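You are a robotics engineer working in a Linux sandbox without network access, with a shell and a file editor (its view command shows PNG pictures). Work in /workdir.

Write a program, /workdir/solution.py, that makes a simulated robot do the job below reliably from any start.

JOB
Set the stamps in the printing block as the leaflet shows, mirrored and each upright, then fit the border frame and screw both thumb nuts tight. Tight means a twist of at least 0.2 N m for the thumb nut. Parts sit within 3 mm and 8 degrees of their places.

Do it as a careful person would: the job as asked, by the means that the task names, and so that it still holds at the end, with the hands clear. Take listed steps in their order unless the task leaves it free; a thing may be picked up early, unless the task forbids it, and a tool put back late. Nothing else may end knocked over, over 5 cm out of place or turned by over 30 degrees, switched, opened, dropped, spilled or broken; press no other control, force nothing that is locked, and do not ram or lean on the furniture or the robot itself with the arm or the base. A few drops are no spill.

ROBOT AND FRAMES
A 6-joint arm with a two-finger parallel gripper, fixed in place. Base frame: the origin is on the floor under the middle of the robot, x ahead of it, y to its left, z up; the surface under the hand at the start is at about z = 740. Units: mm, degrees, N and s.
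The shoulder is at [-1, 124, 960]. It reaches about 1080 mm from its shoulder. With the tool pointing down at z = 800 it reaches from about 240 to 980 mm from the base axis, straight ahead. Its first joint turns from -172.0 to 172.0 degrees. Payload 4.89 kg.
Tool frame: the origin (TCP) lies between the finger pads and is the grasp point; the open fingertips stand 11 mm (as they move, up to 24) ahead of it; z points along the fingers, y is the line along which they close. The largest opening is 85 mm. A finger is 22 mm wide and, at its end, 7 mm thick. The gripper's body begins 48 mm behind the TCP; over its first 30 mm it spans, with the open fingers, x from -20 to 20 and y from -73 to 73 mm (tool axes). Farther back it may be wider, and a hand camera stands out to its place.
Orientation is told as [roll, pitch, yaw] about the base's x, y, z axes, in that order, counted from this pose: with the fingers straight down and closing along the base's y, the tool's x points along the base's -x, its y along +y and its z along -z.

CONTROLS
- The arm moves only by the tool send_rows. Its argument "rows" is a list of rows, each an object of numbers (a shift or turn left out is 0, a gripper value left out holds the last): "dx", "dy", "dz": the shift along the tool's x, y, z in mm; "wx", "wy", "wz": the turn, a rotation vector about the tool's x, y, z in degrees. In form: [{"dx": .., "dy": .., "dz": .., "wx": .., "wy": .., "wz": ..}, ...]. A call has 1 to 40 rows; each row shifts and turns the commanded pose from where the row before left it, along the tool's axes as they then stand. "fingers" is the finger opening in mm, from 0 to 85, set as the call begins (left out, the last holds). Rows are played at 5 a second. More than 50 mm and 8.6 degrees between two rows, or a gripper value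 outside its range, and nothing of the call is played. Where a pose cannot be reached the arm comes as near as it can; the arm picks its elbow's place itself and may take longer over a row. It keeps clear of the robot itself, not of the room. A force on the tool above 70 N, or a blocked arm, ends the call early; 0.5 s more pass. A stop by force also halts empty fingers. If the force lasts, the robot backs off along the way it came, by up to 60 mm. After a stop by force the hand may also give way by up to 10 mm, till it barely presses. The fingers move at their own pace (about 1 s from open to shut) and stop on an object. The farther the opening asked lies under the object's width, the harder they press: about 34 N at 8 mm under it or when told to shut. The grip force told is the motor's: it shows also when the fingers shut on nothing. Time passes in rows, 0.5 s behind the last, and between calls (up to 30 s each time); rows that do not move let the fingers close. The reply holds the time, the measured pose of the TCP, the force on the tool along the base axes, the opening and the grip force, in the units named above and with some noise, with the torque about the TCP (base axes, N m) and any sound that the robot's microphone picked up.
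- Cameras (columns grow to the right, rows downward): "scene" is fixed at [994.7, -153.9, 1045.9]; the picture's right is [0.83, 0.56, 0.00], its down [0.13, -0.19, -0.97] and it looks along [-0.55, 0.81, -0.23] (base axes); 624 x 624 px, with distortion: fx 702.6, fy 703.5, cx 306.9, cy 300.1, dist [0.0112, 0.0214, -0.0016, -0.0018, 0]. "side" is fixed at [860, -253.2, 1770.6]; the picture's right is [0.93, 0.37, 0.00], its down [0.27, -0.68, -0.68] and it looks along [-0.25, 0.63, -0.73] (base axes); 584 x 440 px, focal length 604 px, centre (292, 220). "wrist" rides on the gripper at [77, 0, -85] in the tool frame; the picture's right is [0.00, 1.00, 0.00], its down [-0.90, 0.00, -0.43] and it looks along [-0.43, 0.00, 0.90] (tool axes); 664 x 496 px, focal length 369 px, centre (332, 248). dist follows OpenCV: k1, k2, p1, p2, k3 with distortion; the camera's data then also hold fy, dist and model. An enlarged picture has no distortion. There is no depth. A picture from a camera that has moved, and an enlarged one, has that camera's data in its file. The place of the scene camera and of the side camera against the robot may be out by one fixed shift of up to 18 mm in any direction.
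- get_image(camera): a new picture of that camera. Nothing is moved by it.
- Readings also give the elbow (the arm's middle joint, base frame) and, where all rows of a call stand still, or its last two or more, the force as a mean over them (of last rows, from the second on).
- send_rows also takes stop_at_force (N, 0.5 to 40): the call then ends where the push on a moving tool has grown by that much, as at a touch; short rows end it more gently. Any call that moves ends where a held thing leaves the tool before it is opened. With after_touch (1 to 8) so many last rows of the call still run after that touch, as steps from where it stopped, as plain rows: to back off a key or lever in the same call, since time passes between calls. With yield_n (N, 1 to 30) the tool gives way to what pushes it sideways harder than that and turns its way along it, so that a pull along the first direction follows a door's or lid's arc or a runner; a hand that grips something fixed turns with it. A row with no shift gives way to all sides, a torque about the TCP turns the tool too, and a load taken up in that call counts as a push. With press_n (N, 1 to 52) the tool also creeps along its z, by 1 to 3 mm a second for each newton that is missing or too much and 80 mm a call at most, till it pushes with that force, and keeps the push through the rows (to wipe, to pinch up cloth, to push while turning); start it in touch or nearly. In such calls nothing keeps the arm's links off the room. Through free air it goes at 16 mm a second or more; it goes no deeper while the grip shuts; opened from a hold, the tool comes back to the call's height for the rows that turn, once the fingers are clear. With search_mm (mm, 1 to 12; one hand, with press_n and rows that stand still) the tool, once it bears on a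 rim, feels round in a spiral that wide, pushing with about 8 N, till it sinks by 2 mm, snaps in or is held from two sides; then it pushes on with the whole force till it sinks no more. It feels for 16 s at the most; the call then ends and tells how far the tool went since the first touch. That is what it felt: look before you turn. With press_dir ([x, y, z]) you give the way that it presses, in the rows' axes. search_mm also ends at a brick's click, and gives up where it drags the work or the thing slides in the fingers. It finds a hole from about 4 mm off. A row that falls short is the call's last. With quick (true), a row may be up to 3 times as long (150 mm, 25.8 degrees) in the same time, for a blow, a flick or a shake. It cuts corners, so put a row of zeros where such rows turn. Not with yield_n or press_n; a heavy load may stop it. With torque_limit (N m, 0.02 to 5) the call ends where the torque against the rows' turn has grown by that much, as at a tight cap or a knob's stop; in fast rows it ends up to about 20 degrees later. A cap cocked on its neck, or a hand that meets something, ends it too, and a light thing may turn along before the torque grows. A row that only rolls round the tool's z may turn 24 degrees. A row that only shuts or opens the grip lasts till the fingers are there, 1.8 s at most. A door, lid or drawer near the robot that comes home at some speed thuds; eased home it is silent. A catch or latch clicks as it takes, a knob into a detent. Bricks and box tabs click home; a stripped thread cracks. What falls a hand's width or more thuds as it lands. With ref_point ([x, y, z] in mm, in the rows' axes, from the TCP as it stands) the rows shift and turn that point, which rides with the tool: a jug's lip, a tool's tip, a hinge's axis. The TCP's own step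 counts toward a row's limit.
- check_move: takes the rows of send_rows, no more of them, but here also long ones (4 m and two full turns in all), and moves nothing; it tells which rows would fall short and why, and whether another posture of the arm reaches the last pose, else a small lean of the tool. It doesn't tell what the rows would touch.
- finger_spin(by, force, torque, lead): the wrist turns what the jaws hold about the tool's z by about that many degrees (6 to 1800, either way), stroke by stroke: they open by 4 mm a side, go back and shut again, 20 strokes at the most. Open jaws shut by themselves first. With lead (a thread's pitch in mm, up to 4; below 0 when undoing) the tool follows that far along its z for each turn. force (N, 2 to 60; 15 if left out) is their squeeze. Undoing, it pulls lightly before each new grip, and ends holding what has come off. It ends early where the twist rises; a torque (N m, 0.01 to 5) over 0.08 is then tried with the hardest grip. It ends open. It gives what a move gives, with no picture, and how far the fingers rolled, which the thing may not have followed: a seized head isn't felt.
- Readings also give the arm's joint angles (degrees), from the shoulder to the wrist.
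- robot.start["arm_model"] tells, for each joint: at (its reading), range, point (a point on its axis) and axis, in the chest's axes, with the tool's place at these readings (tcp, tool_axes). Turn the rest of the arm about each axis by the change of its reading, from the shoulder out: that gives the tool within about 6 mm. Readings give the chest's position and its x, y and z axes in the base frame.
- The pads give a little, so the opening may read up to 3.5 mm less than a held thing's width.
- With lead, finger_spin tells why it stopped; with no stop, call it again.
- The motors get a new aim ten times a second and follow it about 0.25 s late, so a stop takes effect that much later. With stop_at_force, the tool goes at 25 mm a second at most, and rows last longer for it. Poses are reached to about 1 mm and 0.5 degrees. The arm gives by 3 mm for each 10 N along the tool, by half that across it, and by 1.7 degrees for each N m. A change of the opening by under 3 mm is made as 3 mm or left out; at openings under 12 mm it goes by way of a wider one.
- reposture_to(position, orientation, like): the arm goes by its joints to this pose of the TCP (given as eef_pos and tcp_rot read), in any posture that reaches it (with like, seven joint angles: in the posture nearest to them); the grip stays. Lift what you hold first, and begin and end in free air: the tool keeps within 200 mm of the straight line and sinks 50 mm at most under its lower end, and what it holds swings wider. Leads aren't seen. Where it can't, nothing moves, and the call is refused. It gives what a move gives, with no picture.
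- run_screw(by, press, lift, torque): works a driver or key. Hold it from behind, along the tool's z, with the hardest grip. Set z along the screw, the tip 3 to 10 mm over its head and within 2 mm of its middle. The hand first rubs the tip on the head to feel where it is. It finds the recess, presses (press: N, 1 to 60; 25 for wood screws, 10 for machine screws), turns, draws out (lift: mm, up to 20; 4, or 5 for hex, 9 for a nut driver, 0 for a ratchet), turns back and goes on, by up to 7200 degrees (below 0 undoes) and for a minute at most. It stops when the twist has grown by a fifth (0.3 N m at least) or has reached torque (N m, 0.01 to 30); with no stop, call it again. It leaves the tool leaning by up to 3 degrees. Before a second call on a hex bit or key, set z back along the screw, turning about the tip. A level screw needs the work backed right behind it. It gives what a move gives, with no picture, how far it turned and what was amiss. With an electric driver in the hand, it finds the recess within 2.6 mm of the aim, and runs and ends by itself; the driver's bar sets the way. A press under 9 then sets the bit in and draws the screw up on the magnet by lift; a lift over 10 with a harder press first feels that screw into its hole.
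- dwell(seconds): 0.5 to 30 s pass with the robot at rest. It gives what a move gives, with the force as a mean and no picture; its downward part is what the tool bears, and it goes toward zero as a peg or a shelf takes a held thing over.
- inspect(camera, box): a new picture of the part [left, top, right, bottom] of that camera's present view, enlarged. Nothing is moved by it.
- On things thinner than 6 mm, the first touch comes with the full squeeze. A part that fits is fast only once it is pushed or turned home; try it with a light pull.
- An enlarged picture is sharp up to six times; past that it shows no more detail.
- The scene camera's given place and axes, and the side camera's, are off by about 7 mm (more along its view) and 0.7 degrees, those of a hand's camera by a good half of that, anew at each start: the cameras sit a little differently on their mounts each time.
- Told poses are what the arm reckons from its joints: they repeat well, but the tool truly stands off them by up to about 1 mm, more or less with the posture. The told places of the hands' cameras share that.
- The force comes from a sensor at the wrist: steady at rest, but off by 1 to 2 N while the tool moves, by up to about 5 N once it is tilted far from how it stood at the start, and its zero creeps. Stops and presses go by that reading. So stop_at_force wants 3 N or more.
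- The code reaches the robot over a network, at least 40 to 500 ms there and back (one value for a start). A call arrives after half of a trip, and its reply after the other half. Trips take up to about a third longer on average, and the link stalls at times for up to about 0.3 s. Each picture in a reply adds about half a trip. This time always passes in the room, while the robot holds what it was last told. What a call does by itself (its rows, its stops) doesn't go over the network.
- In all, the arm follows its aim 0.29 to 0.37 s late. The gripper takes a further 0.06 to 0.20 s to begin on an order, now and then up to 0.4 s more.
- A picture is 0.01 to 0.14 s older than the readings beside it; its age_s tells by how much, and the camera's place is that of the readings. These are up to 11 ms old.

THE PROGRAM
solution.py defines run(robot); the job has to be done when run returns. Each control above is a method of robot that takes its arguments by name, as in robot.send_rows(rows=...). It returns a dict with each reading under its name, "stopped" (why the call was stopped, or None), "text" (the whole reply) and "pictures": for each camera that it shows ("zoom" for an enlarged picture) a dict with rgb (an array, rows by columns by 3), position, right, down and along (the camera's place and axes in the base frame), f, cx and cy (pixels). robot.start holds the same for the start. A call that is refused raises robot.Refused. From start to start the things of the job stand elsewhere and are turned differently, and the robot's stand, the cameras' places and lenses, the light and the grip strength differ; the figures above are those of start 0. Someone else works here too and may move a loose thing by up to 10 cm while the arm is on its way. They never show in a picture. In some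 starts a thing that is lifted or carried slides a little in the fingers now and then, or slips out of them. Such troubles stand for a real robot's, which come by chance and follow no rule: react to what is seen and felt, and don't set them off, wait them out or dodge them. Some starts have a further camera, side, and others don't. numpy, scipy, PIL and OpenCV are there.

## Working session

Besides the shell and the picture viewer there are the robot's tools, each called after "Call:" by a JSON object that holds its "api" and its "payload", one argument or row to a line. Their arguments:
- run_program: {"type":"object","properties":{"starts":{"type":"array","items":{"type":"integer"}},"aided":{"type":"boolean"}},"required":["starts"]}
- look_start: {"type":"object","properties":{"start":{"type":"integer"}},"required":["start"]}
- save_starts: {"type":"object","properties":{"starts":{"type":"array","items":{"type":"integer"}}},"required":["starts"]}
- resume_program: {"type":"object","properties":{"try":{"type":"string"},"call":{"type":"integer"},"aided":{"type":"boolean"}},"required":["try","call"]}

Start 0 reads:
time_s: 0.0
eef_pos: [370.0, 303.6, 1064.5]
tcp_rot: [0.0, 0.0, 0.0]
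force: [0.0, 0.0, 0.0]
moment: [0.0, 0.0, 0.0]
width: 85.1
grip_force: 0.1
joint angles: [26.4, -9.8, 0.0, 110.4, 100.6, 90.0, 26.4]
elbow: [-8.0, -26.0, 1379.2]
chest position: [-0.1, 0.1, 960.0]
chest axes: [[1.0, 0.0002, 0.0], [-0.0002, 1.0, 0.0], [0.0, 0.0, 1.0]]
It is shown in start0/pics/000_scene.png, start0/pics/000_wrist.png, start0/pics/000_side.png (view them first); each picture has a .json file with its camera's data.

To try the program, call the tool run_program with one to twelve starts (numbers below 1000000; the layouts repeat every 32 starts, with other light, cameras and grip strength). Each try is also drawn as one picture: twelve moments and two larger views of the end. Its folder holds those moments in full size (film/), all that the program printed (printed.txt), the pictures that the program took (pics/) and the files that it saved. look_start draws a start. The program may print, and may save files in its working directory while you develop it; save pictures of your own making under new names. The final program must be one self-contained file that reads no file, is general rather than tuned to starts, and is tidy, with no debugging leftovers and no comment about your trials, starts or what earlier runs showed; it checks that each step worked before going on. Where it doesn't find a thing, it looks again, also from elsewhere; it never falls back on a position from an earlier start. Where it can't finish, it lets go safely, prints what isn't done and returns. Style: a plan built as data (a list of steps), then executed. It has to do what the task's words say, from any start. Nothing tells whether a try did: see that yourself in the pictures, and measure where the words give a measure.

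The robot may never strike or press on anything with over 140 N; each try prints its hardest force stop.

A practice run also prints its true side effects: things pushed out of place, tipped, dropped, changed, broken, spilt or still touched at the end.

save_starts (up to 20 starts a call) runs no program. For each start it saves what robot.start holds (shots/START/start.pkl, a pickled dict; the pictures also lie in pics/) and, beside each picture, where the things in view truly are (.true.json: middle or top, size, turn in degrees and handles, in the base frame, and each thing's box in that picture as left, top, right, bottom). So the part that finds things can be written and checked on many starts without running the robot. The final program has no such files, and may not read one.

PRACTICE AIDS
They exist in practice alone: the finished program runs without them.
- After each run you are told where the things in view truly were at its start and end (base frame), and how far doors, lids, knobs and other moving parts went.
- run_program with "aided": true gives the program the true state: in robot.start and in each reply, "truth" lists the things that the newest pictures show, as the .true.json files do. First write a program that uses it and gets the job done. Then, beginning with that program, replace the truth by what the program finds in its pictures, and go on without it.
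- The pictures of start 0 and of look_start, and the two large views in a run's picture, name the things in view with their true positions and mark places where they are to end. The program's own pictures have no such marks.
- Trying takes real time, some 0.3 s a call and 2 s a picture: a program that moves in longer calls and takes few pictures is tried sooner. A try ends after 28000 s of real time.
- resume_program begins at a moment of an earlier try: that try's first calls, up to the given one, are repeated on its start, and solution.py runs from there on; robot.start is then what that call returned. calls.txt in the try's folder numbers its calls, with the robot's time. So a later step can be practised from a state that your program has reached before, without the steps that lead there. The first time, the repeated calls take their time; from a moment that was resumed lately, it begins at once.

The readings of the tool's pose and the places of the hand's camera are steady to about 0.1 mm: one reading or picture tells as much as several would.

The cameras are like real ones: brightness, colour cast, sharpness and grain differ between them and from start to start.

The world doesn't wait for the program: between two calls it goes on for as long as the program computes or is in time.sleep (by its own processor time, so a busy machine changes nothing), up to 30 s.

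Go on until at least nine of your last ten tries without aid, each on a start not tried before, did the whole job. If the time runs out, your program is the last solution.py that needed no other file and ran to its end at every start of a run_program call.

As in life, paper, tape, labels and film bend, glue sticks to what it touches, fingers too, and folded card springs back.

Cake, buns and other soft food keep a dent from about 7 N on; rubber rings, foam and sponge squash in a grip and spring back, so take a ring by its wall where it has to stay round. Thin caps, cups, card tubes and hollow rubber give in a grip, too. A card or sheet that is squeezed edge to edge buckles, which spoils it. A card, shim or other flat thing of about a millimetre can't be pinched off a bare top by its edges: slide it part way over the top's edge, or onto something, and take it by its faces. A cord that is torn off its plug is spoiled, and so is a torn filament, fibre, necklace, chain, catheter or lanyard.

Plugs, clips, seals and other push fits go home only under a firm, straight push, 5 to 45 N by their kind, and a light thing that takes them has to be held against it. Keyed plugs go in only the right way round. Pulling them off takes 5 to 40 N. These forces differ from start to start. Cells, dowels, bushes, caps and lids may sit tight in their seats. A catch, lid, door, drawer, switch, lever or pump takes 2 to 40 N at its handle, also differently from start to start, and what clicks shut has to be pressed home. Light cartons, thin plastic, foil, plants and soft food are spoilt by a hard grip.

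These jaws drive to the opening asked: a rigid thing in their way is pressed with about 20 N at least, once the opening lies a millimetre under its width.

```bash
cd /workdir; ls -laR . | head -50; cat start0/pics/*.json; nproc; free -g; python3 -V
```

```text
.:
total 16
drwxr-xr-x  4 agent agent 4096 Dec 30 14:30 .
drwxr-xr-x 22 root  root  4096 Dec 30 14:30 ..
drwxr-xr-x  2 agent agent 4096 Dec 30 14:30 pics
drwxr-xr-x  3 agent agent 4096 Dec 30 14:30 start0

./pics:
total 8
drwxr-xr-x 2 agent agent 4096 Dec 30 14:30 .
drwxr-xr-x 4 agent agent 4096 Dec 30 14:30 ..

./start0:
total 12
drwxr-xr-x 3 agent agent 4096 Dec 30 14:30 .
drwxr-xr-x 4 agent agent 4096 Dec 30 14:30 ..
drwxr-xr-x 2 agent agent 4096 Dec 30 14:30 pics

./start0/pics:
total 1400
drwxr-xr-x 2 agent agent   4096 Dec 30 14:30 .
drwxr-xr-x 3 agent agent   4096 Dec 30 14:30 ..
-rw-r--r-- 1 agent agent    275 Jan  1  1970 000_scene.json
-rw-r--r-- 1 agent agent 529722 Jan  1  1970 000_scene.png
-rw-r--r-- 1 agent agent    196 Jan  1  1970 000_side.json
-rw-r--r-- 1 agent agent 408781 Jan  1  1970 000_side.png
-rw-r--r-- 1 agent agent    186 Jan  1  1970 000_wrist.json
-rw-r--r-- 1 agent agent 470297 Jan  1  1970 000_wrist.png
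{"position": [994.7, -153.9, 1045.9], "right": [0.8279, 0.5608, 0.0], "down": [0.1276, -0.1884, -0.9738], "along": [-0.5461, 0.8062, -0.2275], "f": 702.6, "cx": 306.9, "cy": 300.1, "fy": 703.5, "dist": [0.0112, 0.0214, -0.0016, -0.0018, 0], "model": "radial", "age_s": 0.106}{"position": [860.0, -253.2, 1770.6], "right": [0.9287, 0.3708, 0.0], "down": [0.2706, -0.6778, -0.6836], "along": [-0.2535, 0.6349, -0.7298], "f": 604.4, "cx": 292.0, "cy": 220.0, "age_s": 0.105}{"position": [293.4, 304.2, 1149.4], "right": [-0.0014, 1.0, 0.0], "down": [0.9029, 0.0013, 0.43], "along": [0.43, 0.0006, -0.9029], "f": 369.1, "cx": 332.0, "cy": 248.0, "age_s": 0.052}2
               total        used        free      shared  buff/cache   available
Mem:               3           0           3           0           0           3
Swap:              0           0           0
Python 3.13.15
```

View /workdir/start0/pics/000_scene.png

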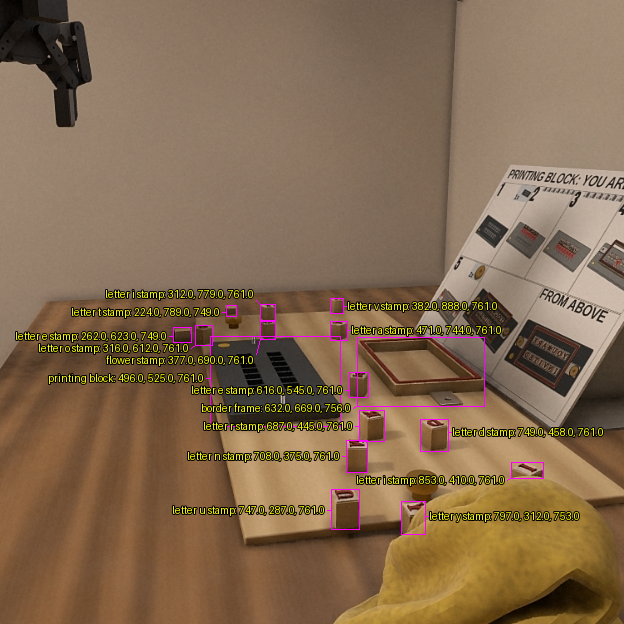

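View /workdir/start0/pics/000_wrist.png

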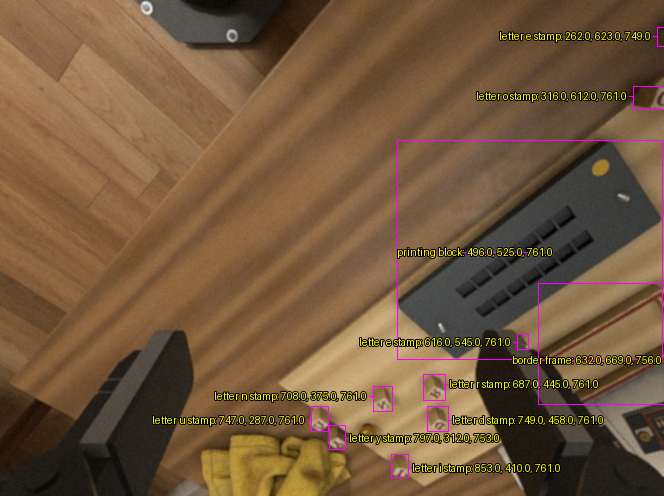

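View /workdir/start0/pics/000_side.png

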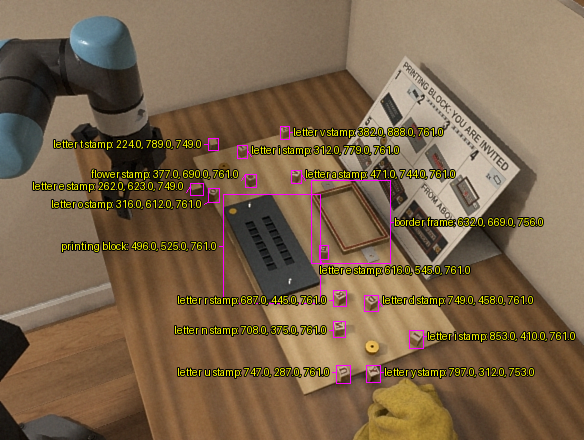

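Call:
{"api": "save_starts", "payload": {
  "starts": [0,1,2,3,4,5,6,7,8,9,10,11,12,13,14,15]
}}

```text
shots/0: start.pkl, pics/000_scene.true.json, pics/000_wrist.true.json, pics/000_side.true.json
shots/1: start.pkl, pics/000_scene.true.json, pics/000_wrist.true.json, pics/000_side.true.json
shots/2: start.pkl, pics/000_scene.true.json, pics/000_wrist.true.json, pics/000_side.true.json
shots/3: start.pkl, pics/000_scene.true.json, pics/000_wrist.true.json, pics/000_side.true.json
shots/4: start.pkl, pics/000_scene.true.json, pics/000_wrist.true.json, pics/000_side.true.json
shots/5: start.pkl, pics/000_scene.true.json, pics/000_wrist.true.json, pics/000_side.true.json
shots/6: start.pkl, pics/000_scene.true.json, pics/000_wrist.true.json, pics/000_side.true.json
shots/7: start.pkl, pics/000_scene.true.json, pics/000_wrist.true.json, pics/000_side.true.json
shots/8: start.pkl, pics/000_scene.true.json, pics/000_wrist.true.json, pics/000_side.true.json
shots/9: start.pkl, pics/000_scene.true.json, pics/000_wrist.true.json, pics/000_side.true.json
shots/10: start.pkl, pics/000_scene.true.json, pics/000_wrist.true.json, pics/000_side.true.json
shots/11: start.pkl, pics/000_scene.true.json, pics/000_wrist.true.json, pics/000_side.true.json
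shots/12: start.pkl, pics/000_scene.true.json, pics/000_wrist.true.json, pics/000_side.true.json
shots/13: start.pkl, pics/000_scene.true.json, pics/000_wrist.true.json, pics/000_side.true.json
shots/14: start.pkl, pics/000_scene.true.json, pics/000_wrist.true.json, pics/000_side.true.json
shots/15: start.pkl, pics/000_scene.true.json, pics/000_wrist.true.json, pics/000_side.true.json
```

Call:
{"api": "look_start", "payload": {
  "start": 1
}}

```text
time_s: 0.0
eef_pos: [418.5, 273.4, 1038.2]
tcp_rot: [0.0, 0.0, 0.0]
force: [0.0, 0.0, 0.0]
moment: [0.0, 0.0, 0.0]
width: 85.2
grip_force: 0.0
joint angles: [20.0, -6.5, 0.0, 111.6, 105.1, 90.0, 20.0]
elbow: [13.0, -10.0, 1382.0]
chest position: [-0.1, -0.2, 960.1]
chest axes: [[1.0, 0.0, 0.0], [0.0, 1.0, 0.0], [0.0, 0.0, 1.0]]
pictures: runs/002_start1/pics/000_scene.png, runs/002_start1/pics/000_wrist.png, runs/002_start1/pics/000_side.png
```

```bash
cd /workdir; ls shots/0 shots/0/pics; cat shots/0/pics/000_side.true.json; echo; python3 -c "
import pickle
s=pickle.load(open('shots/0/start.pkl','rb'))
for k,v in s.items():
    if k!='pictures': print(k,':',v)
for k,v in s['pictures'].items(): print(k,{a:(b if a!='rgb' else b.shape) for a,b in v.items()})
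"; pip list 2>/dev/null; fc-list | head
```

```text
shots/0:
pics
start.pkl

shots/0/pics:
000_scene.json
000_scene.png
000_scene.true.json
000_side.json
000_side.png
000_side.true.json
000_wrist.json
000_wrist.png
000_wrist.true.json
{"time_s": 0.0, "things": [{"name": "printing block", "centre": [496.0, 525.0, 761.0], "size": [280.0, 120.0, 26.0], "yaw": -45.0, "tilt": 0, "foot_top_z": [748.0, 774.0], "box": [223, 194, 320, 303]}, {"name": "letter y stamp", "centre": [797.0, 312.0, 753.0], "size": [18.0, 18.0, 26.0], "yaw": -46.0, "tilt": 0, "foot_top_z": [740.0, 765.0], "box": [366, 365, 380, 382]}, {"name": "letter o stamp", "centre": [316.0, 612.0, 761.0], "size": [18.0, 18.0, 26.0], "yaw": 84.0, "tilt": 0, "foot_top_z": [748.0, 773.0], "box": [208, 188, 219, 202]}, {"name": "letter u stamp", "centre": [747.0, 287.0, 761.0], "size": [18.0, 18.0, 26.0], "yaw": 134.0, "tilt": 0, "foot_top_z": [748.0, 773.0], "box": [336, 365, 350, 383]}, {"name": "flower stamp", "centre": [377.0, 690.0, 761.0], "size": [18.0, 18.0, 26.0], "yaw": 148.0, "tilt": 0, "foot_top_z": [748.0, 773.0], "box": [245, 174, 256, 187]}, {"name": "letter a stamp", "centre": [471.0, 744.0, 761.0], "size": [18.0, 18.0, 26.0], "yaw": -93.0, "tilt": 0, "foot_top_z": [748.0, 773.0], "box": [291, 170, 301, 183]}, {"name": "letter r stamp", "centre": [687.0, 445.0, 761.0], "size": [18.0, 18.0, 26.0], "yaw": -34.0, "tilt": 0, "foot_top_z": [748.0, 773.0], "box": [333, 290, 346, 306]}, {"name": "letter e stamp", "centre": [616.0, 545.0, 761.0], "size": [18.0, 18.0, 26.0], "yaw": 15.0, "tilt": 0, "foot_top_z": [748.0, 773.0], "box": [319, 245, 328, 259]}, {"name": "letter i stamp", "centre": [853.0, 410.0, 761.0], "size": [18.0, 18.0, 26.0], "yaw": 71.0, "tilt": 0, "foot_top_z": [748.0, 773.0], "box": [409, 330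, 423, 348]}, {"name": "letter n stamp", "centre": [708.0, 375.0, 761.0], "size": [18.0, 18.0, 26.0], "yaw": 124.0, "tilt": 0, "foot_top_z": [748.0, 773.0], "box": [333, 321, 345, 337]}, {"name": "letter v stamp", "centre": [382.0, 888.0, 761.0], "size": [18.0, 18.0, 26.0], "yaw": -124.0, "tilt": 0, "foot_top_z": [748.0, 773.0], "box": [280, 126, 289, 139]}, {"name": "letter i stamp", "centre": [312.0, 779.0, 761.0], "size": [18.0, 18.0, 26.0], "yaw": 59.0, "tilt": 0, "foot_top_z": [748.0, 773.0], "box": [237, 145, 247, 158]}, {"name": "letter t stamp", "centre": [224.0, 789.0, 749.0], "size": [18.0, 18.0, 26.0], "yaw": -139.0, "tilt": 90, "foot_top_z": [740.0, 758.0], "box": [208, 138, 218, 150]}, {"name": "letter e stamp", "centre": [262.0, 623.0, 749.0], "size": [18.0, 18.0, 26.0], "yaw": 137.0, "tilt": 90, "foot_top_z": [740.0, 758.0], "box": [190, 183, 203, 195]}, {"name": "letter d stamp", "centre": [749.0, 458.0, 761.0], "size": [18.0, 18.0, 26.0], "yaw": 57.0, "tilt": 0, "foot_top_z": [748.0, 773.0], "box": [364, 295, 378, 311]}, {"name": "border frame", "centre": [632.0, 669.0, 756.0], "size": [266.0, 112.0, 16.0], "yaw": 133.0, "tilt": 0, "foot_top_z": [748.0, 764.0], "box": [311, 180, 390, 263]}]}
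stopped : None
text : time_s: 0.0
eef_pos: [370.0, 303.6, 1064.5]
tcp_rot: [0.0, 0.0, 0.0]
force: [0.0, 0.0, 0.0]
moment: [0.0, 0.0, 0.0]
width: 85.1
grip_force: 0.1
joint angles: [26.4, -9.8, 0.0, 110.4, 100.6, 90.0, 26.4]
elbow: [-8.0, -26.0, 1379.2]
chest position: [-0.1, 0.1, 960.0]
chest axes: [[1.0, 0.0002, 0.0], [-0.0002, 1.0, 0.0], [0.0, 0.0, 1.0]]
time_s : 0.0
eef_pos : [370.0, 303.6, 1064.5]
tcp_rot : [0.0, 0.0, 0.0]
force : [0.0, 0.0, 0.0]
moment : [0.0, 0.0, 0.0]
width : 85.1
grip_force : 0.1
joint angles : [26.4, -9.8, 0.0, 110.4, 100.6, 90.0, 26.4]
elbow : [-8.0, -26.0, 1379.2]
chest position : [-0.1, 0.1, 960.0]
chest axes : [[1.0, 0.0002, 0.0], [-0.0002, 1.0, 0.0], [0.0, 0.0, 1.0]]
arm_model : {'at': [26.41, -9.82, 0.0, 110.42, 100.58, 89.98, 26.4], 'range': [[-170.0, 170.0], [-95.0, 112.0], [0.0, 0.0], [2.0, 164.0], [-66.0, 273.0], [-170.0, 170.0], [-175.0, 175.0]], 'point': [[60.0, 0.0, 0.0], [-1.4, 123.6, 0.0], [-1.4, 123.6, 0.0], [-8.0, -26.0, 418.8], [337.1, 145.4, 346.6], [280.6, 259.2, 346.6], [370.1, 303.7, 246.6]], 'axis': [[0.0, 0.0, 1.0], [-0.4449, 0.8956, 0.0], [0.0, 0.0, 0.0], [-0.4449, 0.8956, 0.0], [0.4449, -0.8956, 0.0], [-0.8956, -0.4449, 0.0005], [-0.0006, 0.0001, -1.0]], 'slides': [False, False, False, False, False, False, False], 'tcp': [370.0, 303.7, 104.5], 'tool_axes': [[-1.0, -0.0003, 0.0006], [-0.0003, 1.0, 0.0001], [-0.0006, 0.0001, -1.0]]}
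scene {'position': array([ 994.7, -153.9, 1045.9]), 'right': array([0.8279, 0.5608, 0.    ]), 'down': array([ 0.1276, -0.1884, -0.9738]), 'along': array([-0.5461,  0.8062, -0.2275]), 'f': 702.6, 'cx': 306.9, 'cy': 300.1, 'fy': 703.5, 'dist': array([ 0.0112,  0.0214, -0.0016, -0.0018,  0.    ]), 'model': 'radial', 'age_s': 0.106, 'rgb': (624, 624, 3)}
wrist {'position': array([ 293.4,  304.2, 1149.4]), 'right': array([-0.0014,  1.    ,  0.    ]), 'down': array([0.9029, 0.0013, 0.43  ]), 'along': array([ 4.300e-01,  6.000e-04, -9.029e-01]), 'f': 369.1, 'cx': 332.0, 'cy': 248.0, 'age_s': 0.052, 'rgb': (496, 664, 3)}
side {'position': array([ 860. , -253.2, 1770.6]), 'right': array([0.9287, 0.3708, 0.    ]), 'down': array([ 0.2706, -0.6778, -0.6836]), 'along': array([-0.2535,  0.6349, -0.7298]), 'f': 604.4, 'cx': 292.0, 'cy': 220.0, 'age_s': 0.105, 'rgb': (440, 584, 3)}bash: fc-list: command not found
```

View /workdir/runs/002_start1/pics/000_side.png

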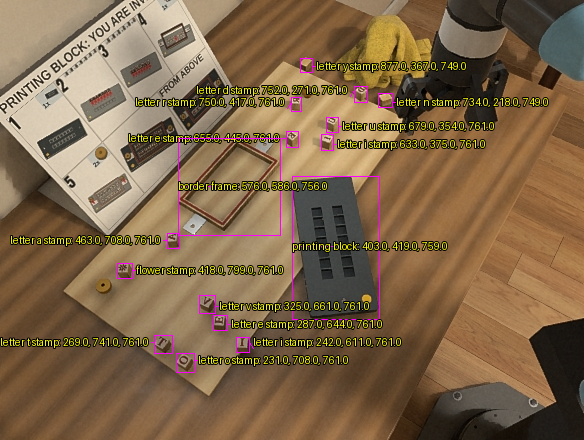

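Call:
{"api": "save_starts", "payload": {
  "starts": [16,17,18,19,20,21,22,23,24,25,26,27,28,29,30,31]
}}

```text
shots/16: start.pkl, pics/000_scene.true.json, pics/000_wrist.true.json, pics/000_side.true.json
shots/17: start.pkl, pics/000_scene.true.json, pics/000_wrist.true.json, pics/000_side.true.json
shots/18: start.pkl, pics/000_scene.true.json, pics/000_wrist.true.json, pics/000_side.true.json
shots/19: start.pkl, pics/000_scene.true.json, pics/000_wrist.true.json, pics/000_side.true.json
shots/20: start.pkl, pics/000_scene.true.json, pics/000_wrist.true.json, pics/000_side.true.json
shots/21: start.pkl, pics/000_scene.true.json, pics/000_wrist.true.json, pics/000_side.true.json
shots/22: start.pkl, pics/000_scene.true.json, pics/000_wrist.true.json, pics/000_side.true.json
shots/23: start.pkl, pics/000_scene.true.json, pics/000_wrist.true.json, pics/000_side.true.json
shots/24: start.pkl, pics/000_scene.true.json, pics/000_wrist.true.json, pics/000_side.true.json
shots/25: start.pkl, pics/000_scene.true.json, pics/000_wrist.true.json, pics/000_side.true.json
shots/26: start.pkl, pics/000_scene.true.json, pics/000_wrist.true.json, pics/000_side.true.json
shots/27: start.pkl, pics/000_scene.true.json, pics/000_wrist.true.json, pics/000_side.true.json
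shots/28: start.pkl, pics/000_scene.true.json, pics/000_wrist.true.json, pics/000_side.true.json
shots/29: start.pkl, pics/000_scene.true.json, pics/000_wrist.true.json, pics/000_side.true.json
shots/30: start.pkl, pics/000_scene.true.json, pics/000_wrist.true.json, pics/000_side.true.json
shots/31: start.pkl, pics/000_scene.true.json, pics/000_wrist.true.json, pics/000_side.true.json
```

```bash
cd /workdir; cat > summ.py <<'E'
import json,pickle,glob,numpy as np
from PIL import Image
for s in range(32):
    T={}
    for f in glob.glob(f'shots/{s}/pics/*.true.json'):
        for t in json.load(open(f))['things']:
            T[(t['name'],tuple(t['centre']))]=t
    st=pickle.load(open(f'shots/{s}/start.pkl','rb'))
    print('---',s,st['eef_pos'],st['tcp_rot'],list(st['pictures']),st['arm_model']['point'][1],st['chest position'], {k:(v['rgb'].shape,v['f']) for k,v in st['pictures'].items()})
    out=[]
    for t in T.values():
        if 'stamp' in t['name']:
            out.append(t['name'].replace('letter ','').replace(' stamp','')+('' if t['tilt']==0 else f"(T{t['tilt']})")+('' if t['foot_top_z'][0]==748 else f"z{t['foot_top_z'][0]:.0f}"))
        else: print('   ',t['name'],t['centre'],t['size'],t['yaw'],t['tilt'],t['foot_top_z'])
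    print('   ',len(out),' '.join(out))
E
python3 summ.py
python3 -c "
from PIL import Image
import pickle
for g in range(4):
    W=Image.new('RGB',(584*3,440*3))
    for i in range(8):
        s=pickle.load(open(f'shots/{g*8+i}/start.pkl','rb'))
        p=s['pictures'].get('side',s['pictures']['scene'])
        W.paste(Image.fromarray(p['rgb']).resize((584,440)),(584*(i%3),440*(i//3)))
    W.save(f'pics/m{g}.png')
"
```

```text
--- 0 [370.0, 303.6, 1064.5] [0.0, 0.0, 0.0] ['scene', 'wrist', 'side'] [-1.4, 123.6, 0.0] [-0.1, 0.1, 960.0] {'scene': ((624, 624, 3), 702.6), 'wrist': ((496, 664, 3), 369.1), 'side': ((440, 584, 3), 604.4)}
    printing block [496.0, 525.0, 761.0] [280.0, 120.0, 26.0] -45.0 0 [748.0, 774.0]
    border frame [632.0, 669.0, 756.0] [266.0, 112.0, 16.0] 133.0 0 [748.0, 764.0]
    14 yz740 o u flower a r e i n v i t(T90)z740 e(T90)z740 d
--- 1 [418.5, 273.4, 1038.2] [0.0, 0.0, 0.0] ['scene', 'wrist', 'side'] [12.7, 129.6, 0.0] [-0.1, -0.2, 960.1] {'scene': ((624, 624, 3), 859.0), 'wrist': ((496, 664, 3), 369.1), 'side': ((440, 584, 3), 531.8)}
    printing block [403.0, 419.0, 759.0] [280.0, 120.0, 26.0] -5.0 2 [739.0, 778.0]
    border frame [576.0, 586.0, 756.0] [266.0, 112.0, 16.0] -45.0 0 [748.0, 764.0]
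    14 y(T90)z740 o u flower a r e i n(T90)z740 v i t e d
--- 2 [565.2, 218.0, 1039.1] [0.0, 0.0, 0.0] ['scene', 'wrist', 'side'] [37.8, 136.2, 0.0] [-0.1, 0.0, 960.1] {'scene': ((624, 624, 3), 859.0), 'wrist': ((496, 664, 3), 369.1), 'side': ((440, 584, 3), 401.5)}
    printing block [392.0, 466.0, 757.0] [280.0, 120.0, 26.0] -39.0 3 [739.0, 776.0]
    border frame [610.0, 565.0, 756.0] [266.0, 112.0, 16.0] 151.0 0 [748.0, 764.0]
    14 y o uz740 flower(T90)z740 a r e i n v i t(T90)z740 e d
--- 3 [505.6, 225.3, 1058.4] [0.0, 0.0, 0.0] ['scene', 'wrist', 'side'] [33.0, 135.3, 0.0] [-0.0, 0.1, 960.1] {'scene': ((624, 624, 3), 664.4), 'wrist': ((496, 664, 3), 369.1), 'side': ((440, 584, 3), 604.4)}
    printing block [453.0, 394.0, 761.0] [280.0, 120.0, 26.0] 154.0 0 [748.0, 774.0]
    border frame [567.0, 525.0, 756.0] [266.0, 112.0, 16.0] -45.0 0 [748.0, 764.0]
    14 y o u flower(T90)z740 a r e i n vz740 i t e(T90)z740 d
--- 4 [418.6, 266.4, 1069.4] [0.0, 0.0, 0.0] ['scene', 'wrist', 'side'] [14.7, 130.4, 0.0] [0.0, -0.1, 960.0] {'scene': ((624, 624, 3), 637.5), 'wrist': ((496, 664, 3), 369.1), 'side': ((440, 584, 3), 474.4)}
    printing block [476.0, 367.0, 759.0] [280.0, 120.0, 26.0] -150.0 2 [739.0, 778.0]
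    border frame [602.0, 560.0, 756.0] [266.0, 112.0, 16.0] -45.0 0 [748.0, 764.0]
    14 y o u flower a rz740 e i n vz740 i t e d
--- 5 [494.3, 342.7, 1019.6] [0.0, 0.1, 0.0] ['scene', 'wrist', 'side'] [3.4, 125.8, 0.0] [-0.1, -0.0, 959.9] {'scene': ((624, 624, 3), 859.0), 'wrist': ((496, 664, 3), 369.1), 'side': ((440, 584, 3), 604.4)}
    printing block [524.0, 341.0, 758.0] [280.0, 120.0, 26.0] -145.0 2 [740.0, 776.0]
    border frame [673.0, 560.0, 756.0] [266.0, 112.0, 16.0] -45.0 0 [748.0, 764.0]
    14 y o u flower a r e i n v i t e d
--- 6 [399.2, 380.4, 1042.8] [0.0, 0.0, 0.0] ['scene', 'wrist', 'side'] [-15.2, 115.7, 0.0] [0.1, 0.0, 960.1] {'scene': ((624, 624, 3), 647.4), 'wrist': ((496, 664, 3), 369.1), 'side': ((440, 584, 3), 604.4)}
    printing block [355.0, 525.0, 761.0] [280.0, 120.0, 26.0] -45.0 0 [748.0, 774.0]
    border frame [422.0, 730.0, 756.0] [266.0, 112.0, 16.0] -40.0 0 [748.0, 764.0]
    14 y o u flowerz740 a r e i n v(T90)z740 i t e d
--- 7 [469.1, 387.2, 1008.1] [-0.1, 0.0, 0.1] ['scene', 'wrist', 'side'] [-8.3, 119.9, 0.0] [-0.1, 0.1, 960.1] {'scene': ((624, 624, 3), 714.5), 'wrist': ((496, 664, 3), 369.1), 'side': ((440, 584, 3), 604.4)}
    printing block [461.0, 419.0, 761.0] [280.0, 120.0, 26.0] -45.0 0 [748.0, 774.0]
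    border frame [589.0, 507.0, 756.0] [266.0, 112.0, 16.0] 138.0 0 [748.0, 764.0]
    14 y(T90)z740 oz740 uz740 flower a r e i n v i t e d
--- 8 [528.9, 185.6, 1027.8] [0.0, 0.0, 0.0] ['scene', 'wrist', 'side'] [45.2, 137.2, 0.0] [0.0, -0.1, 960.1] {'scene': ((624, 624, 3), 859.0), 'wrist': ((496, 664, 3), 369.1), 'side': ((440, 584, 3), 491.5)}
    printing block [532.0, 489.0, 761.0] [280.0, 120.0, 26.0] -45.0 0 [748.0, 774.0]
    border frame [638.0, 595.0, 756.0] [266.0, 112.0, 16.0] -45.0 0 [748.0, 764.0]
    14 y o(T90)z740 u flower a rz740 e i n v i t e d
--- 9 [67.2, 559.5, 1067.2] [0.0, 0.0, 0.0] ['scene', 'wrist', 'side'] [-73.5, 34.8, 0.0] [0.3, -0.1, 959.8] {'scene': ((624, 624, 3), 714.1), 'wrist': ((496, 664, 3), 369.1), 'side': ((440, 584, 3), 500.6)}
    printing block [567.0, 525.0, 761.0] [280.0, 120.0, 26.0] -45.0 0 [748.0, 774.0]
    border frame [673.0, 631.0, 756.0] [266.0, 112.0, 16.0] -45.0 0 [748.0, 764.0]
    14 y o uz740 flower a r e i n v i t(T90)z740 e d
--- 10 [286.7, 404.5, 998.1] [0.0, 0.0, 0.1] ['scene', 'wrist', 'side'] [-35.8, 99.4, 0.0] [0.1, 0.1, 960.2] {'scene': ((624, 624, 3), 859.0), 'wrist': ((496, 664, 3), 369.1), 'side': ((440, 584, 3), 604.4)}
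    printing block [478.0, 383.0, 759.0] [280.0, 120.0, 26.0] 48.0 1 [744.0, 775.0]
    border frame [567.0, 595.0, 756.0] [266.0, 112.0, 16.0] -45.0 0 [748.0, 764.0]
    14 y o uz740 flower a r e i n v i t e d
--- 11 [-4.3, 533.8, 997.0] [0.0, 0.0, 0.0] ['scene', 'wrist', 'side'] [-76.8, 18.2, 0.0] [-0.1, 0.1, 960.0] {'scene': ((624, 624, 3), 859.0), 'wrist': ((496, 664, 3), 369.1), 'side': ((440, 584, 3), 517.0)}
    printing block [466.0, 498.0, 758.0] [280.0, 120.0, 26.0] 126.0 5 [739.0, 777.0]
    border frame [638.0, 666.0, 756.0] [266.0, 112.0, 16.0] -45.0 0 [748.0, 764.0]
    14 y o(T90)z740 u flower a r e i n v i t e(T90)z740 d
--- 12 [365.6, 513.1, 1017.5] [-0.1, 0.1, -0.1] ['scene', 'wrist', 'side'] [-39.7, 95.5, 0.0] [0.1, 0.0, 960.0] {'scene': ((624, 624, 3), 859.0), 'wrist': ((496, 664, 3), 369.1), 'side': ((440, 584, 3), 471.0)}
    printing block [427.0, 407.0, 758.0] [280.0, 120.0, 26.0] 54.0 2 [739.0, 777.0]
    border frame [602.0, 560.0, 756.0] [266.0, 112.0, 16.0] -45.0 0 [748.0, 764.0]
    14 y o u flower a r e i n v i t ez740 d
--- 13 [168.0, 574.0, 1017.9] [-0.1, 0.0, 0.1] ['scene', 'wrist', 'side'] [-66.1, 56.0, 0.0] [0.0, 0.0, 960.2] {'scene': ((624, 624, 3), 859.0), 'wrist': ((496, 664, 3), 369.1), 'side': ((440, 584, 3), 525.1)}
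    printing block [349.0, 502.0, 759.0] [280.0, 120.0, 26.0] 41.0 3 [740.0, 778.0]
    border frame [532.0, 631.0, 756.0] [266.0, 112.0, 16.0] -45.0 0 [748.0, 764.0]
    14 y o u flower a r e i n vz740 iz740 tz740 e d(T90)z740
--- 14 [-46.9, 493.4, 1030.3] [0.0, 0.0, 0.0] ['scene', 'wrist', 'side'] [-77.8, 7.7, 0.0] [0.1, 0.0, 960.0] {'scene': ((624, 624, 3), 859.0), 'wrist': ((496, 664, 3), 369.1), 'side': ((440, 584, 3), 502.6)}
    printing block [388.0, 449.0, 761.0] [280.0, 120.0, 26.0] 148.0 0 [748.0, 774.0]
    border frame [496.0, 595.0, 756.0] [266.0, 112.0, 16.0] -45.0 0 [748.0, 764.0]
    14 y o u flower(T90)z740 a r e i n(T90)z740 v i t e d(T90)z740
--- 15 [-91.3, 435.2, 1007.1] [0.0, 0.0, 0.1] ['scene', 'wrist', 'side'] [-77.9, -5.4, 0.0] [0.1, -0.0, 960.1] {'scene': ((624, 624, 3), 859.0), 'wrist': ((496, 664, 3), 369.1), 'side': ((440, 584, 3), 598.8)}
    printing block [323.0, 522.0, 759.0] [280.0, 120.0, 26.0] -177.0 3 [739.0, 778.0]
    border frame [496.0, 666.0, 756.0] [266.0, 112.0, 16.0] -45.0 0 [748.0, 764.0]
    14 y o uz740 flowerz740 a r e i n v i t e d
--- 16 [417.0, 262.2, 1065.3] [0.0, 0.0, 0.0] ['scene', 'wrist', 'side'] [15.8, 130.7, 0.0] [0.1, -0.0, 959.9] {'scene': ((624, 624, 3), 859.0), 'wrist': ((496, 664, 3), 369.1), 'side': ((440, 584, 3), 604.4)}
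    printing block [439.0, 466.0, 758.0] [280.0, 120.0, 26.0] 136.0 5 [739.0, 777.0]
    border frame [602.0, 631.0, 756.0] [266.0, 112.0, 16.0] -45.0 0 [748.0, 764.0]
    14 y o u flower a r e i n v(T90)z740 i t e(T90)z740 d
--- 17 [602.5, 180.7, 1036.9] [0.0, 0.0, 0.0] ['scene', 'wrist', 'side'] [48.3, 137.5, 0.0] [0.1, 0.1, 959.8] {'scene': ((624, 624, 3), 736.8), 'wrist': ((496, 664, 3), 369.1), 'side': ((440, 584, 3), 500.0)}
    printing block [461.0, 489.0, 761.0] [280.0, 120.0, 26.0] -45.0 0 [748.0, 774.0]
    border frame [567.0, 595.0, 756.0] [266.0, 112.0, 16.0] -45.0 0 [748.0, 764.0]
    14 y o u flower a r e i n(T90)z740 v i t e(T90)z740 d
--- 18 [248.6, 381.3, 1051.5] [0.0, 0.0, 0.1] ['scene', 'wrist', 'side'] [-38.1, 97.0, 0.0] [0.1, 0.2, 959.9] {'scene': ((624, 624, 3), 859.0), 'wrist': ((496, 664, 3), 369.1), 'side': ((440, 584, 3), 604.4)}
    printing block [227.0, 495.0, 758.0] [280.0, 120.0, 26.0] 44.0 2 [740.0, 775.0]
    border frame [461.0, 631.0, 756.0] [266.0, 112.0, 16.0] -45.0 0 [748.0, 764.0]
    14 y o u(T90)z740 flower a r e i n v iz740 t ez740 d
--- 19 [326.9, 282.6, 1095.3] [0.0, 0.0, 0.0] ['scene', 'wrist', 'side'] [-1.5, 123.5, 0.0] [0.1, -0.1, 960.1] {'scene': ((624, 624, 3), 684.7), 'wrist': ((496, 664, 3), 369.1), 'side': ((440, 584, 3), 585.8)}
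    printing block [365.0, 568.0, 758.0] [280.0, 120.0, 26.0] -158.0 2 [739.0, 776.0]
    border frame [567.0, 737.0, 756.0] [266.0, 112.0, 16.0] -45.0 0 [748.0, 764.0]
    14 y(T90)z740 o u flower a r e i n v i t e d
--- 20 [458.7, 356.6, 1011.6] [0.0, 0.2, -0.1] ['scene', 'wrist', 'side'] [-3.2, 122.7, 0.0] [0.1, 0.1, 960.1] {'scene': ((624, 624, 3), 612.3), 'wrist': ((496, 664, 3), 369.1), 'side': ((440, 584, 3), 604.4)}
    printing block [390.0, 560.0, 761.0] [280.0, 120.0, 26.0] -45.0 0 [748.0, 774.0]
    border frame [496.0, 666.0, 756.0] [266.0, 112.0, 16.0] -45.0 0 [748.0, 764.0]
    14 y o(T90)z740 u flower a r e i n v(T90)z740 i t e d
--- 21 [255.0, 532.7, 1041.4] [0.0, 0.0, 0.0] ['scene', 'wrist', 'side'] [-54.7, 76.7, 0.0] [-0.0, -0.0, 960.0] {'scene': ((624, 624, 3), 693.2), 'wrist': ((496, 664, 3), 369.1), 'side': ((440, 584, 3), 545.3)}
    printing block [369.0, 538.0, 759.0] [280.0, 120.0, 26.0] -137.0 2 [740.0, 778.0]
    border frame [567.0, 666.0, 756.0] [266.0, 112.0, 16.0] -45.0 0 [748.0, 764.0]
    14 y o u flower(T90)z740 a r(T90)z740 e i n v i t e d
--- 22 [358.3, 431.7, 1026.7] [0.0, 0.0, 0.1] ['scene', 'wrist', 'side'] [-29.6, 104.9, 0.0] [0.1, -0.1, 960.0] {'scene': ((624, 624, 3), 702.5), 'wrist': ((496, 664, 3), 369.1), 'side': ((440, 584, 3), 604.4)}
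    printing block [461.0, 560.0, 761.0] [280.0, 120.0, 26.0] -45.0 0 [748.0, 774.0]
    border frame [594.0, 649.0, 756.0] [266.0, 112.0, 16.0] -48.0 0 [748.0, 764.0]
    14 y(T90)z740 o u flower a r e i n v i t e d
--- 23 [456.5, 413.2, 1021.5] [0.0, 0.0, 0.0] ['scene', 'wrist', 'side'] [-14.5, 116.2, 0.0] [0.1, -0.0, 960.2] {'scene': ((624, 624, 3), 859.0), 'wrist': ((496, 664, 3), 369.1), 'side': ((440, 584, 3), 604.4)}
    printing block [395.0, 377.0, 759.0] [280.0, 120.0, 26.0] 25.0 2 [739.0, 778.0]
    border frame [532.0, 560.0, 756.0] [266.0, 112.0, 16.0] -45.0 0 [748.0, 764.0]
    14 y o u(T90)z740 flower a r e i n v i t(T90)z740 e d
--- 24 [82.6, 525.4, 1040.9] [-0.1, 0.0, 0.0] ['scene', 'wrist', 'side'] [-71.8, 40.9, 0.0] [0.1, 0.0, 960.0] {'scene': ((624, 624, 3), 859.0), 'wrist': ((496, 664, 3), 369.1), 'side': ((440, 584, 3), 604.4)}
    printing block [374.0, 474.0, 760.0] [280.0, 120.0, 26.0] -59.0 5 [739.0, 780.0]
    border frame [496.0, 666.0, 756.0] [266.0, 112.0, 16.0] -45.0 0 [748.0, 764.0]
    14 y o u flower a r(T21)z739 e i n v i t e d(T90)z740
--- 25 [550.9, 106.3, 1025.5] [-0.1, 0.0, 0.0] ['scene', 'wrist', 'side'] [67.8, 137.8, 0.0] [0.1, 0.1, 959.9] {'scene': ((624, 624, 3), 859.0), 'wrist': ((496, 664, 3), 369.1), 'side': ((440, 584, 3), 604.4)}
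    printing block [430.0, 391.0, 758.0] [280.0, 120.0, 26.0] -103.0 2 [739.0, 777.0]
    border frame [602.0, 560.0, 756.0] [266.0, 112.0, 16.0] -45.0 0 [748.0, 764.0]
    14 y o u flower a r e i n v i t e d
--- 26 [314.0, 481.0, 1016.6] [0.0, 0.0, 0.1] ['scene', 'wrist', 'side'] [-42.4, 92.5, 0.0] [0.0, -0.1, 960.0] {'scene': ((624, 624, 3), 628.8), 'wrist': ((496, 664, 3), 369.1), 'side': ((440, 584, 3), 491.3)}
    printing block [466.0, 253.0, 758.0] [280.0, 120.0, 26.0] 172.0 2 [739.0, 777.0]
    border frame [602.0, 489.0, 756.0] [266.0, 112.0, 16.0] -45.0 0 [748.0, 764.0]
    14 y o u flower a r e i n v i(T90)z740 t e d
--- 27 [183.0, 508.9, 1085.0] [0.0, 0.0, 0.0] ['scene', 'wrist', 'side'] [-61.3, 65.7, 0.0] [-0.1, 0.1, 960.0] {'scene': ((624, 624, 3), 859.0), 'wrist': ((496, 664, 3), 369.1), 'side': ((440, 584, 3), 604.4)}
    printing block [411.0, 496.0, 759.0] [280.0, 120.0, 26.0] -136.0 2 [740.0, 778.0]
    border frame [638.0, 595.0, 756.0] [266.0, 112.0, 16.0] -45.0 0 [748.0, 764.0]
    14 y o u flower a r e i n v i t e dz740
--- 28 [548.3, 59.3, 1084.8] [0.0, 0.0, 0.0] ['scene', 'wrist', 'side'] [81.4, 136.3, 0.0] [0.1, -0.1, 960.0] {'scene': ((624, 624, 3), 859.0), 'wrist': ((496, 664, 3), 369.1), 'side': ((440, 584, 3), 491.3)}
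    printing block [449.0, 339.0, 758.0] [280.0, 120.0, 26.0] 68.0 2 [739.0, 776.0]
    border frame [648.0, 545.0, 756.0] [266.0, 112.0, 16.0] -48.0 0 [748.0, 764.0]
    14 y o u(T90)z740 flower a r e i n(T90)z740 v i t e(T90)z740 d
--- 29 [534.8, 168.8, 1036.9] [0.0, -0.1, -0.1] ['scene', 'wrist', 'side'] [50.0, 137.6, 0.0] [-0.1, -0.0, 960.1] {'scene': ((624, 624, 3), 724.2), 'wrist': ((496, 664, 3), 369.1), 'side': ((440, 584, 3), 541.1)}
    printing block [487.0, 502.0, 759.0] [280.0, 120.0, 26.0] 76.0 3 [739.0, 778.0]
    border frame [673.0, 631.0, 756.0] [266.0, 112.0, 16.0] -45.0 0 [748.0, 764.0]
    14 y o u(T90)z740 flower a r e i n v i t e d
--- 30 [370.3, 463.7, 1017.7] [0.1, 0.0, 0.0] ['scene', 'wrist', 'side'] [-32.8, 102.1, 0.0] [0.1, -0.0, 960.2] {'scene': ((624, 624, 3), 859.0), 'wrist': ((496, 664, 3), 369.1), 'side': ((440, 584, 3), 551.1)}
    printing block [398.0, 457.0, 759.0] [280.0, 120.0, 26.0] 4.0 2 [741.0, 777.0]
    border frame [567.0, 595.0, 756.0] [266.0, 112.0, 16.0] -45.0 0 [748.0, 764.0]
    14 y o u flower a r e i n v i t(T90)z740 e d
--- 31 [228.0, 484.4, 1089.8] [0.0, 0.0, 0.0] ['scene', 'wrist', 'side'] [-54.0, 77.8, 0.0] [0.0, 0.1, 959.9] {'scene': ((624, 624, 3), 859.0), 'wrist': ((496, 664, 3), 369.1), 'side': ((440, 584, 3), 482.1)}
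    printing block [488.0, 375.0, 757.0] [280.0, 120.0, 26.0] 145.0 3 [739.0, 775.0]
    border frame [673.0, 560.0, 756.0] [266.0, 112.0, 16.0] -45.0 0 [748.0, 764.0]
    14 y o u(T90)z740 flower a r e iz740 n v i tz740 e d
```

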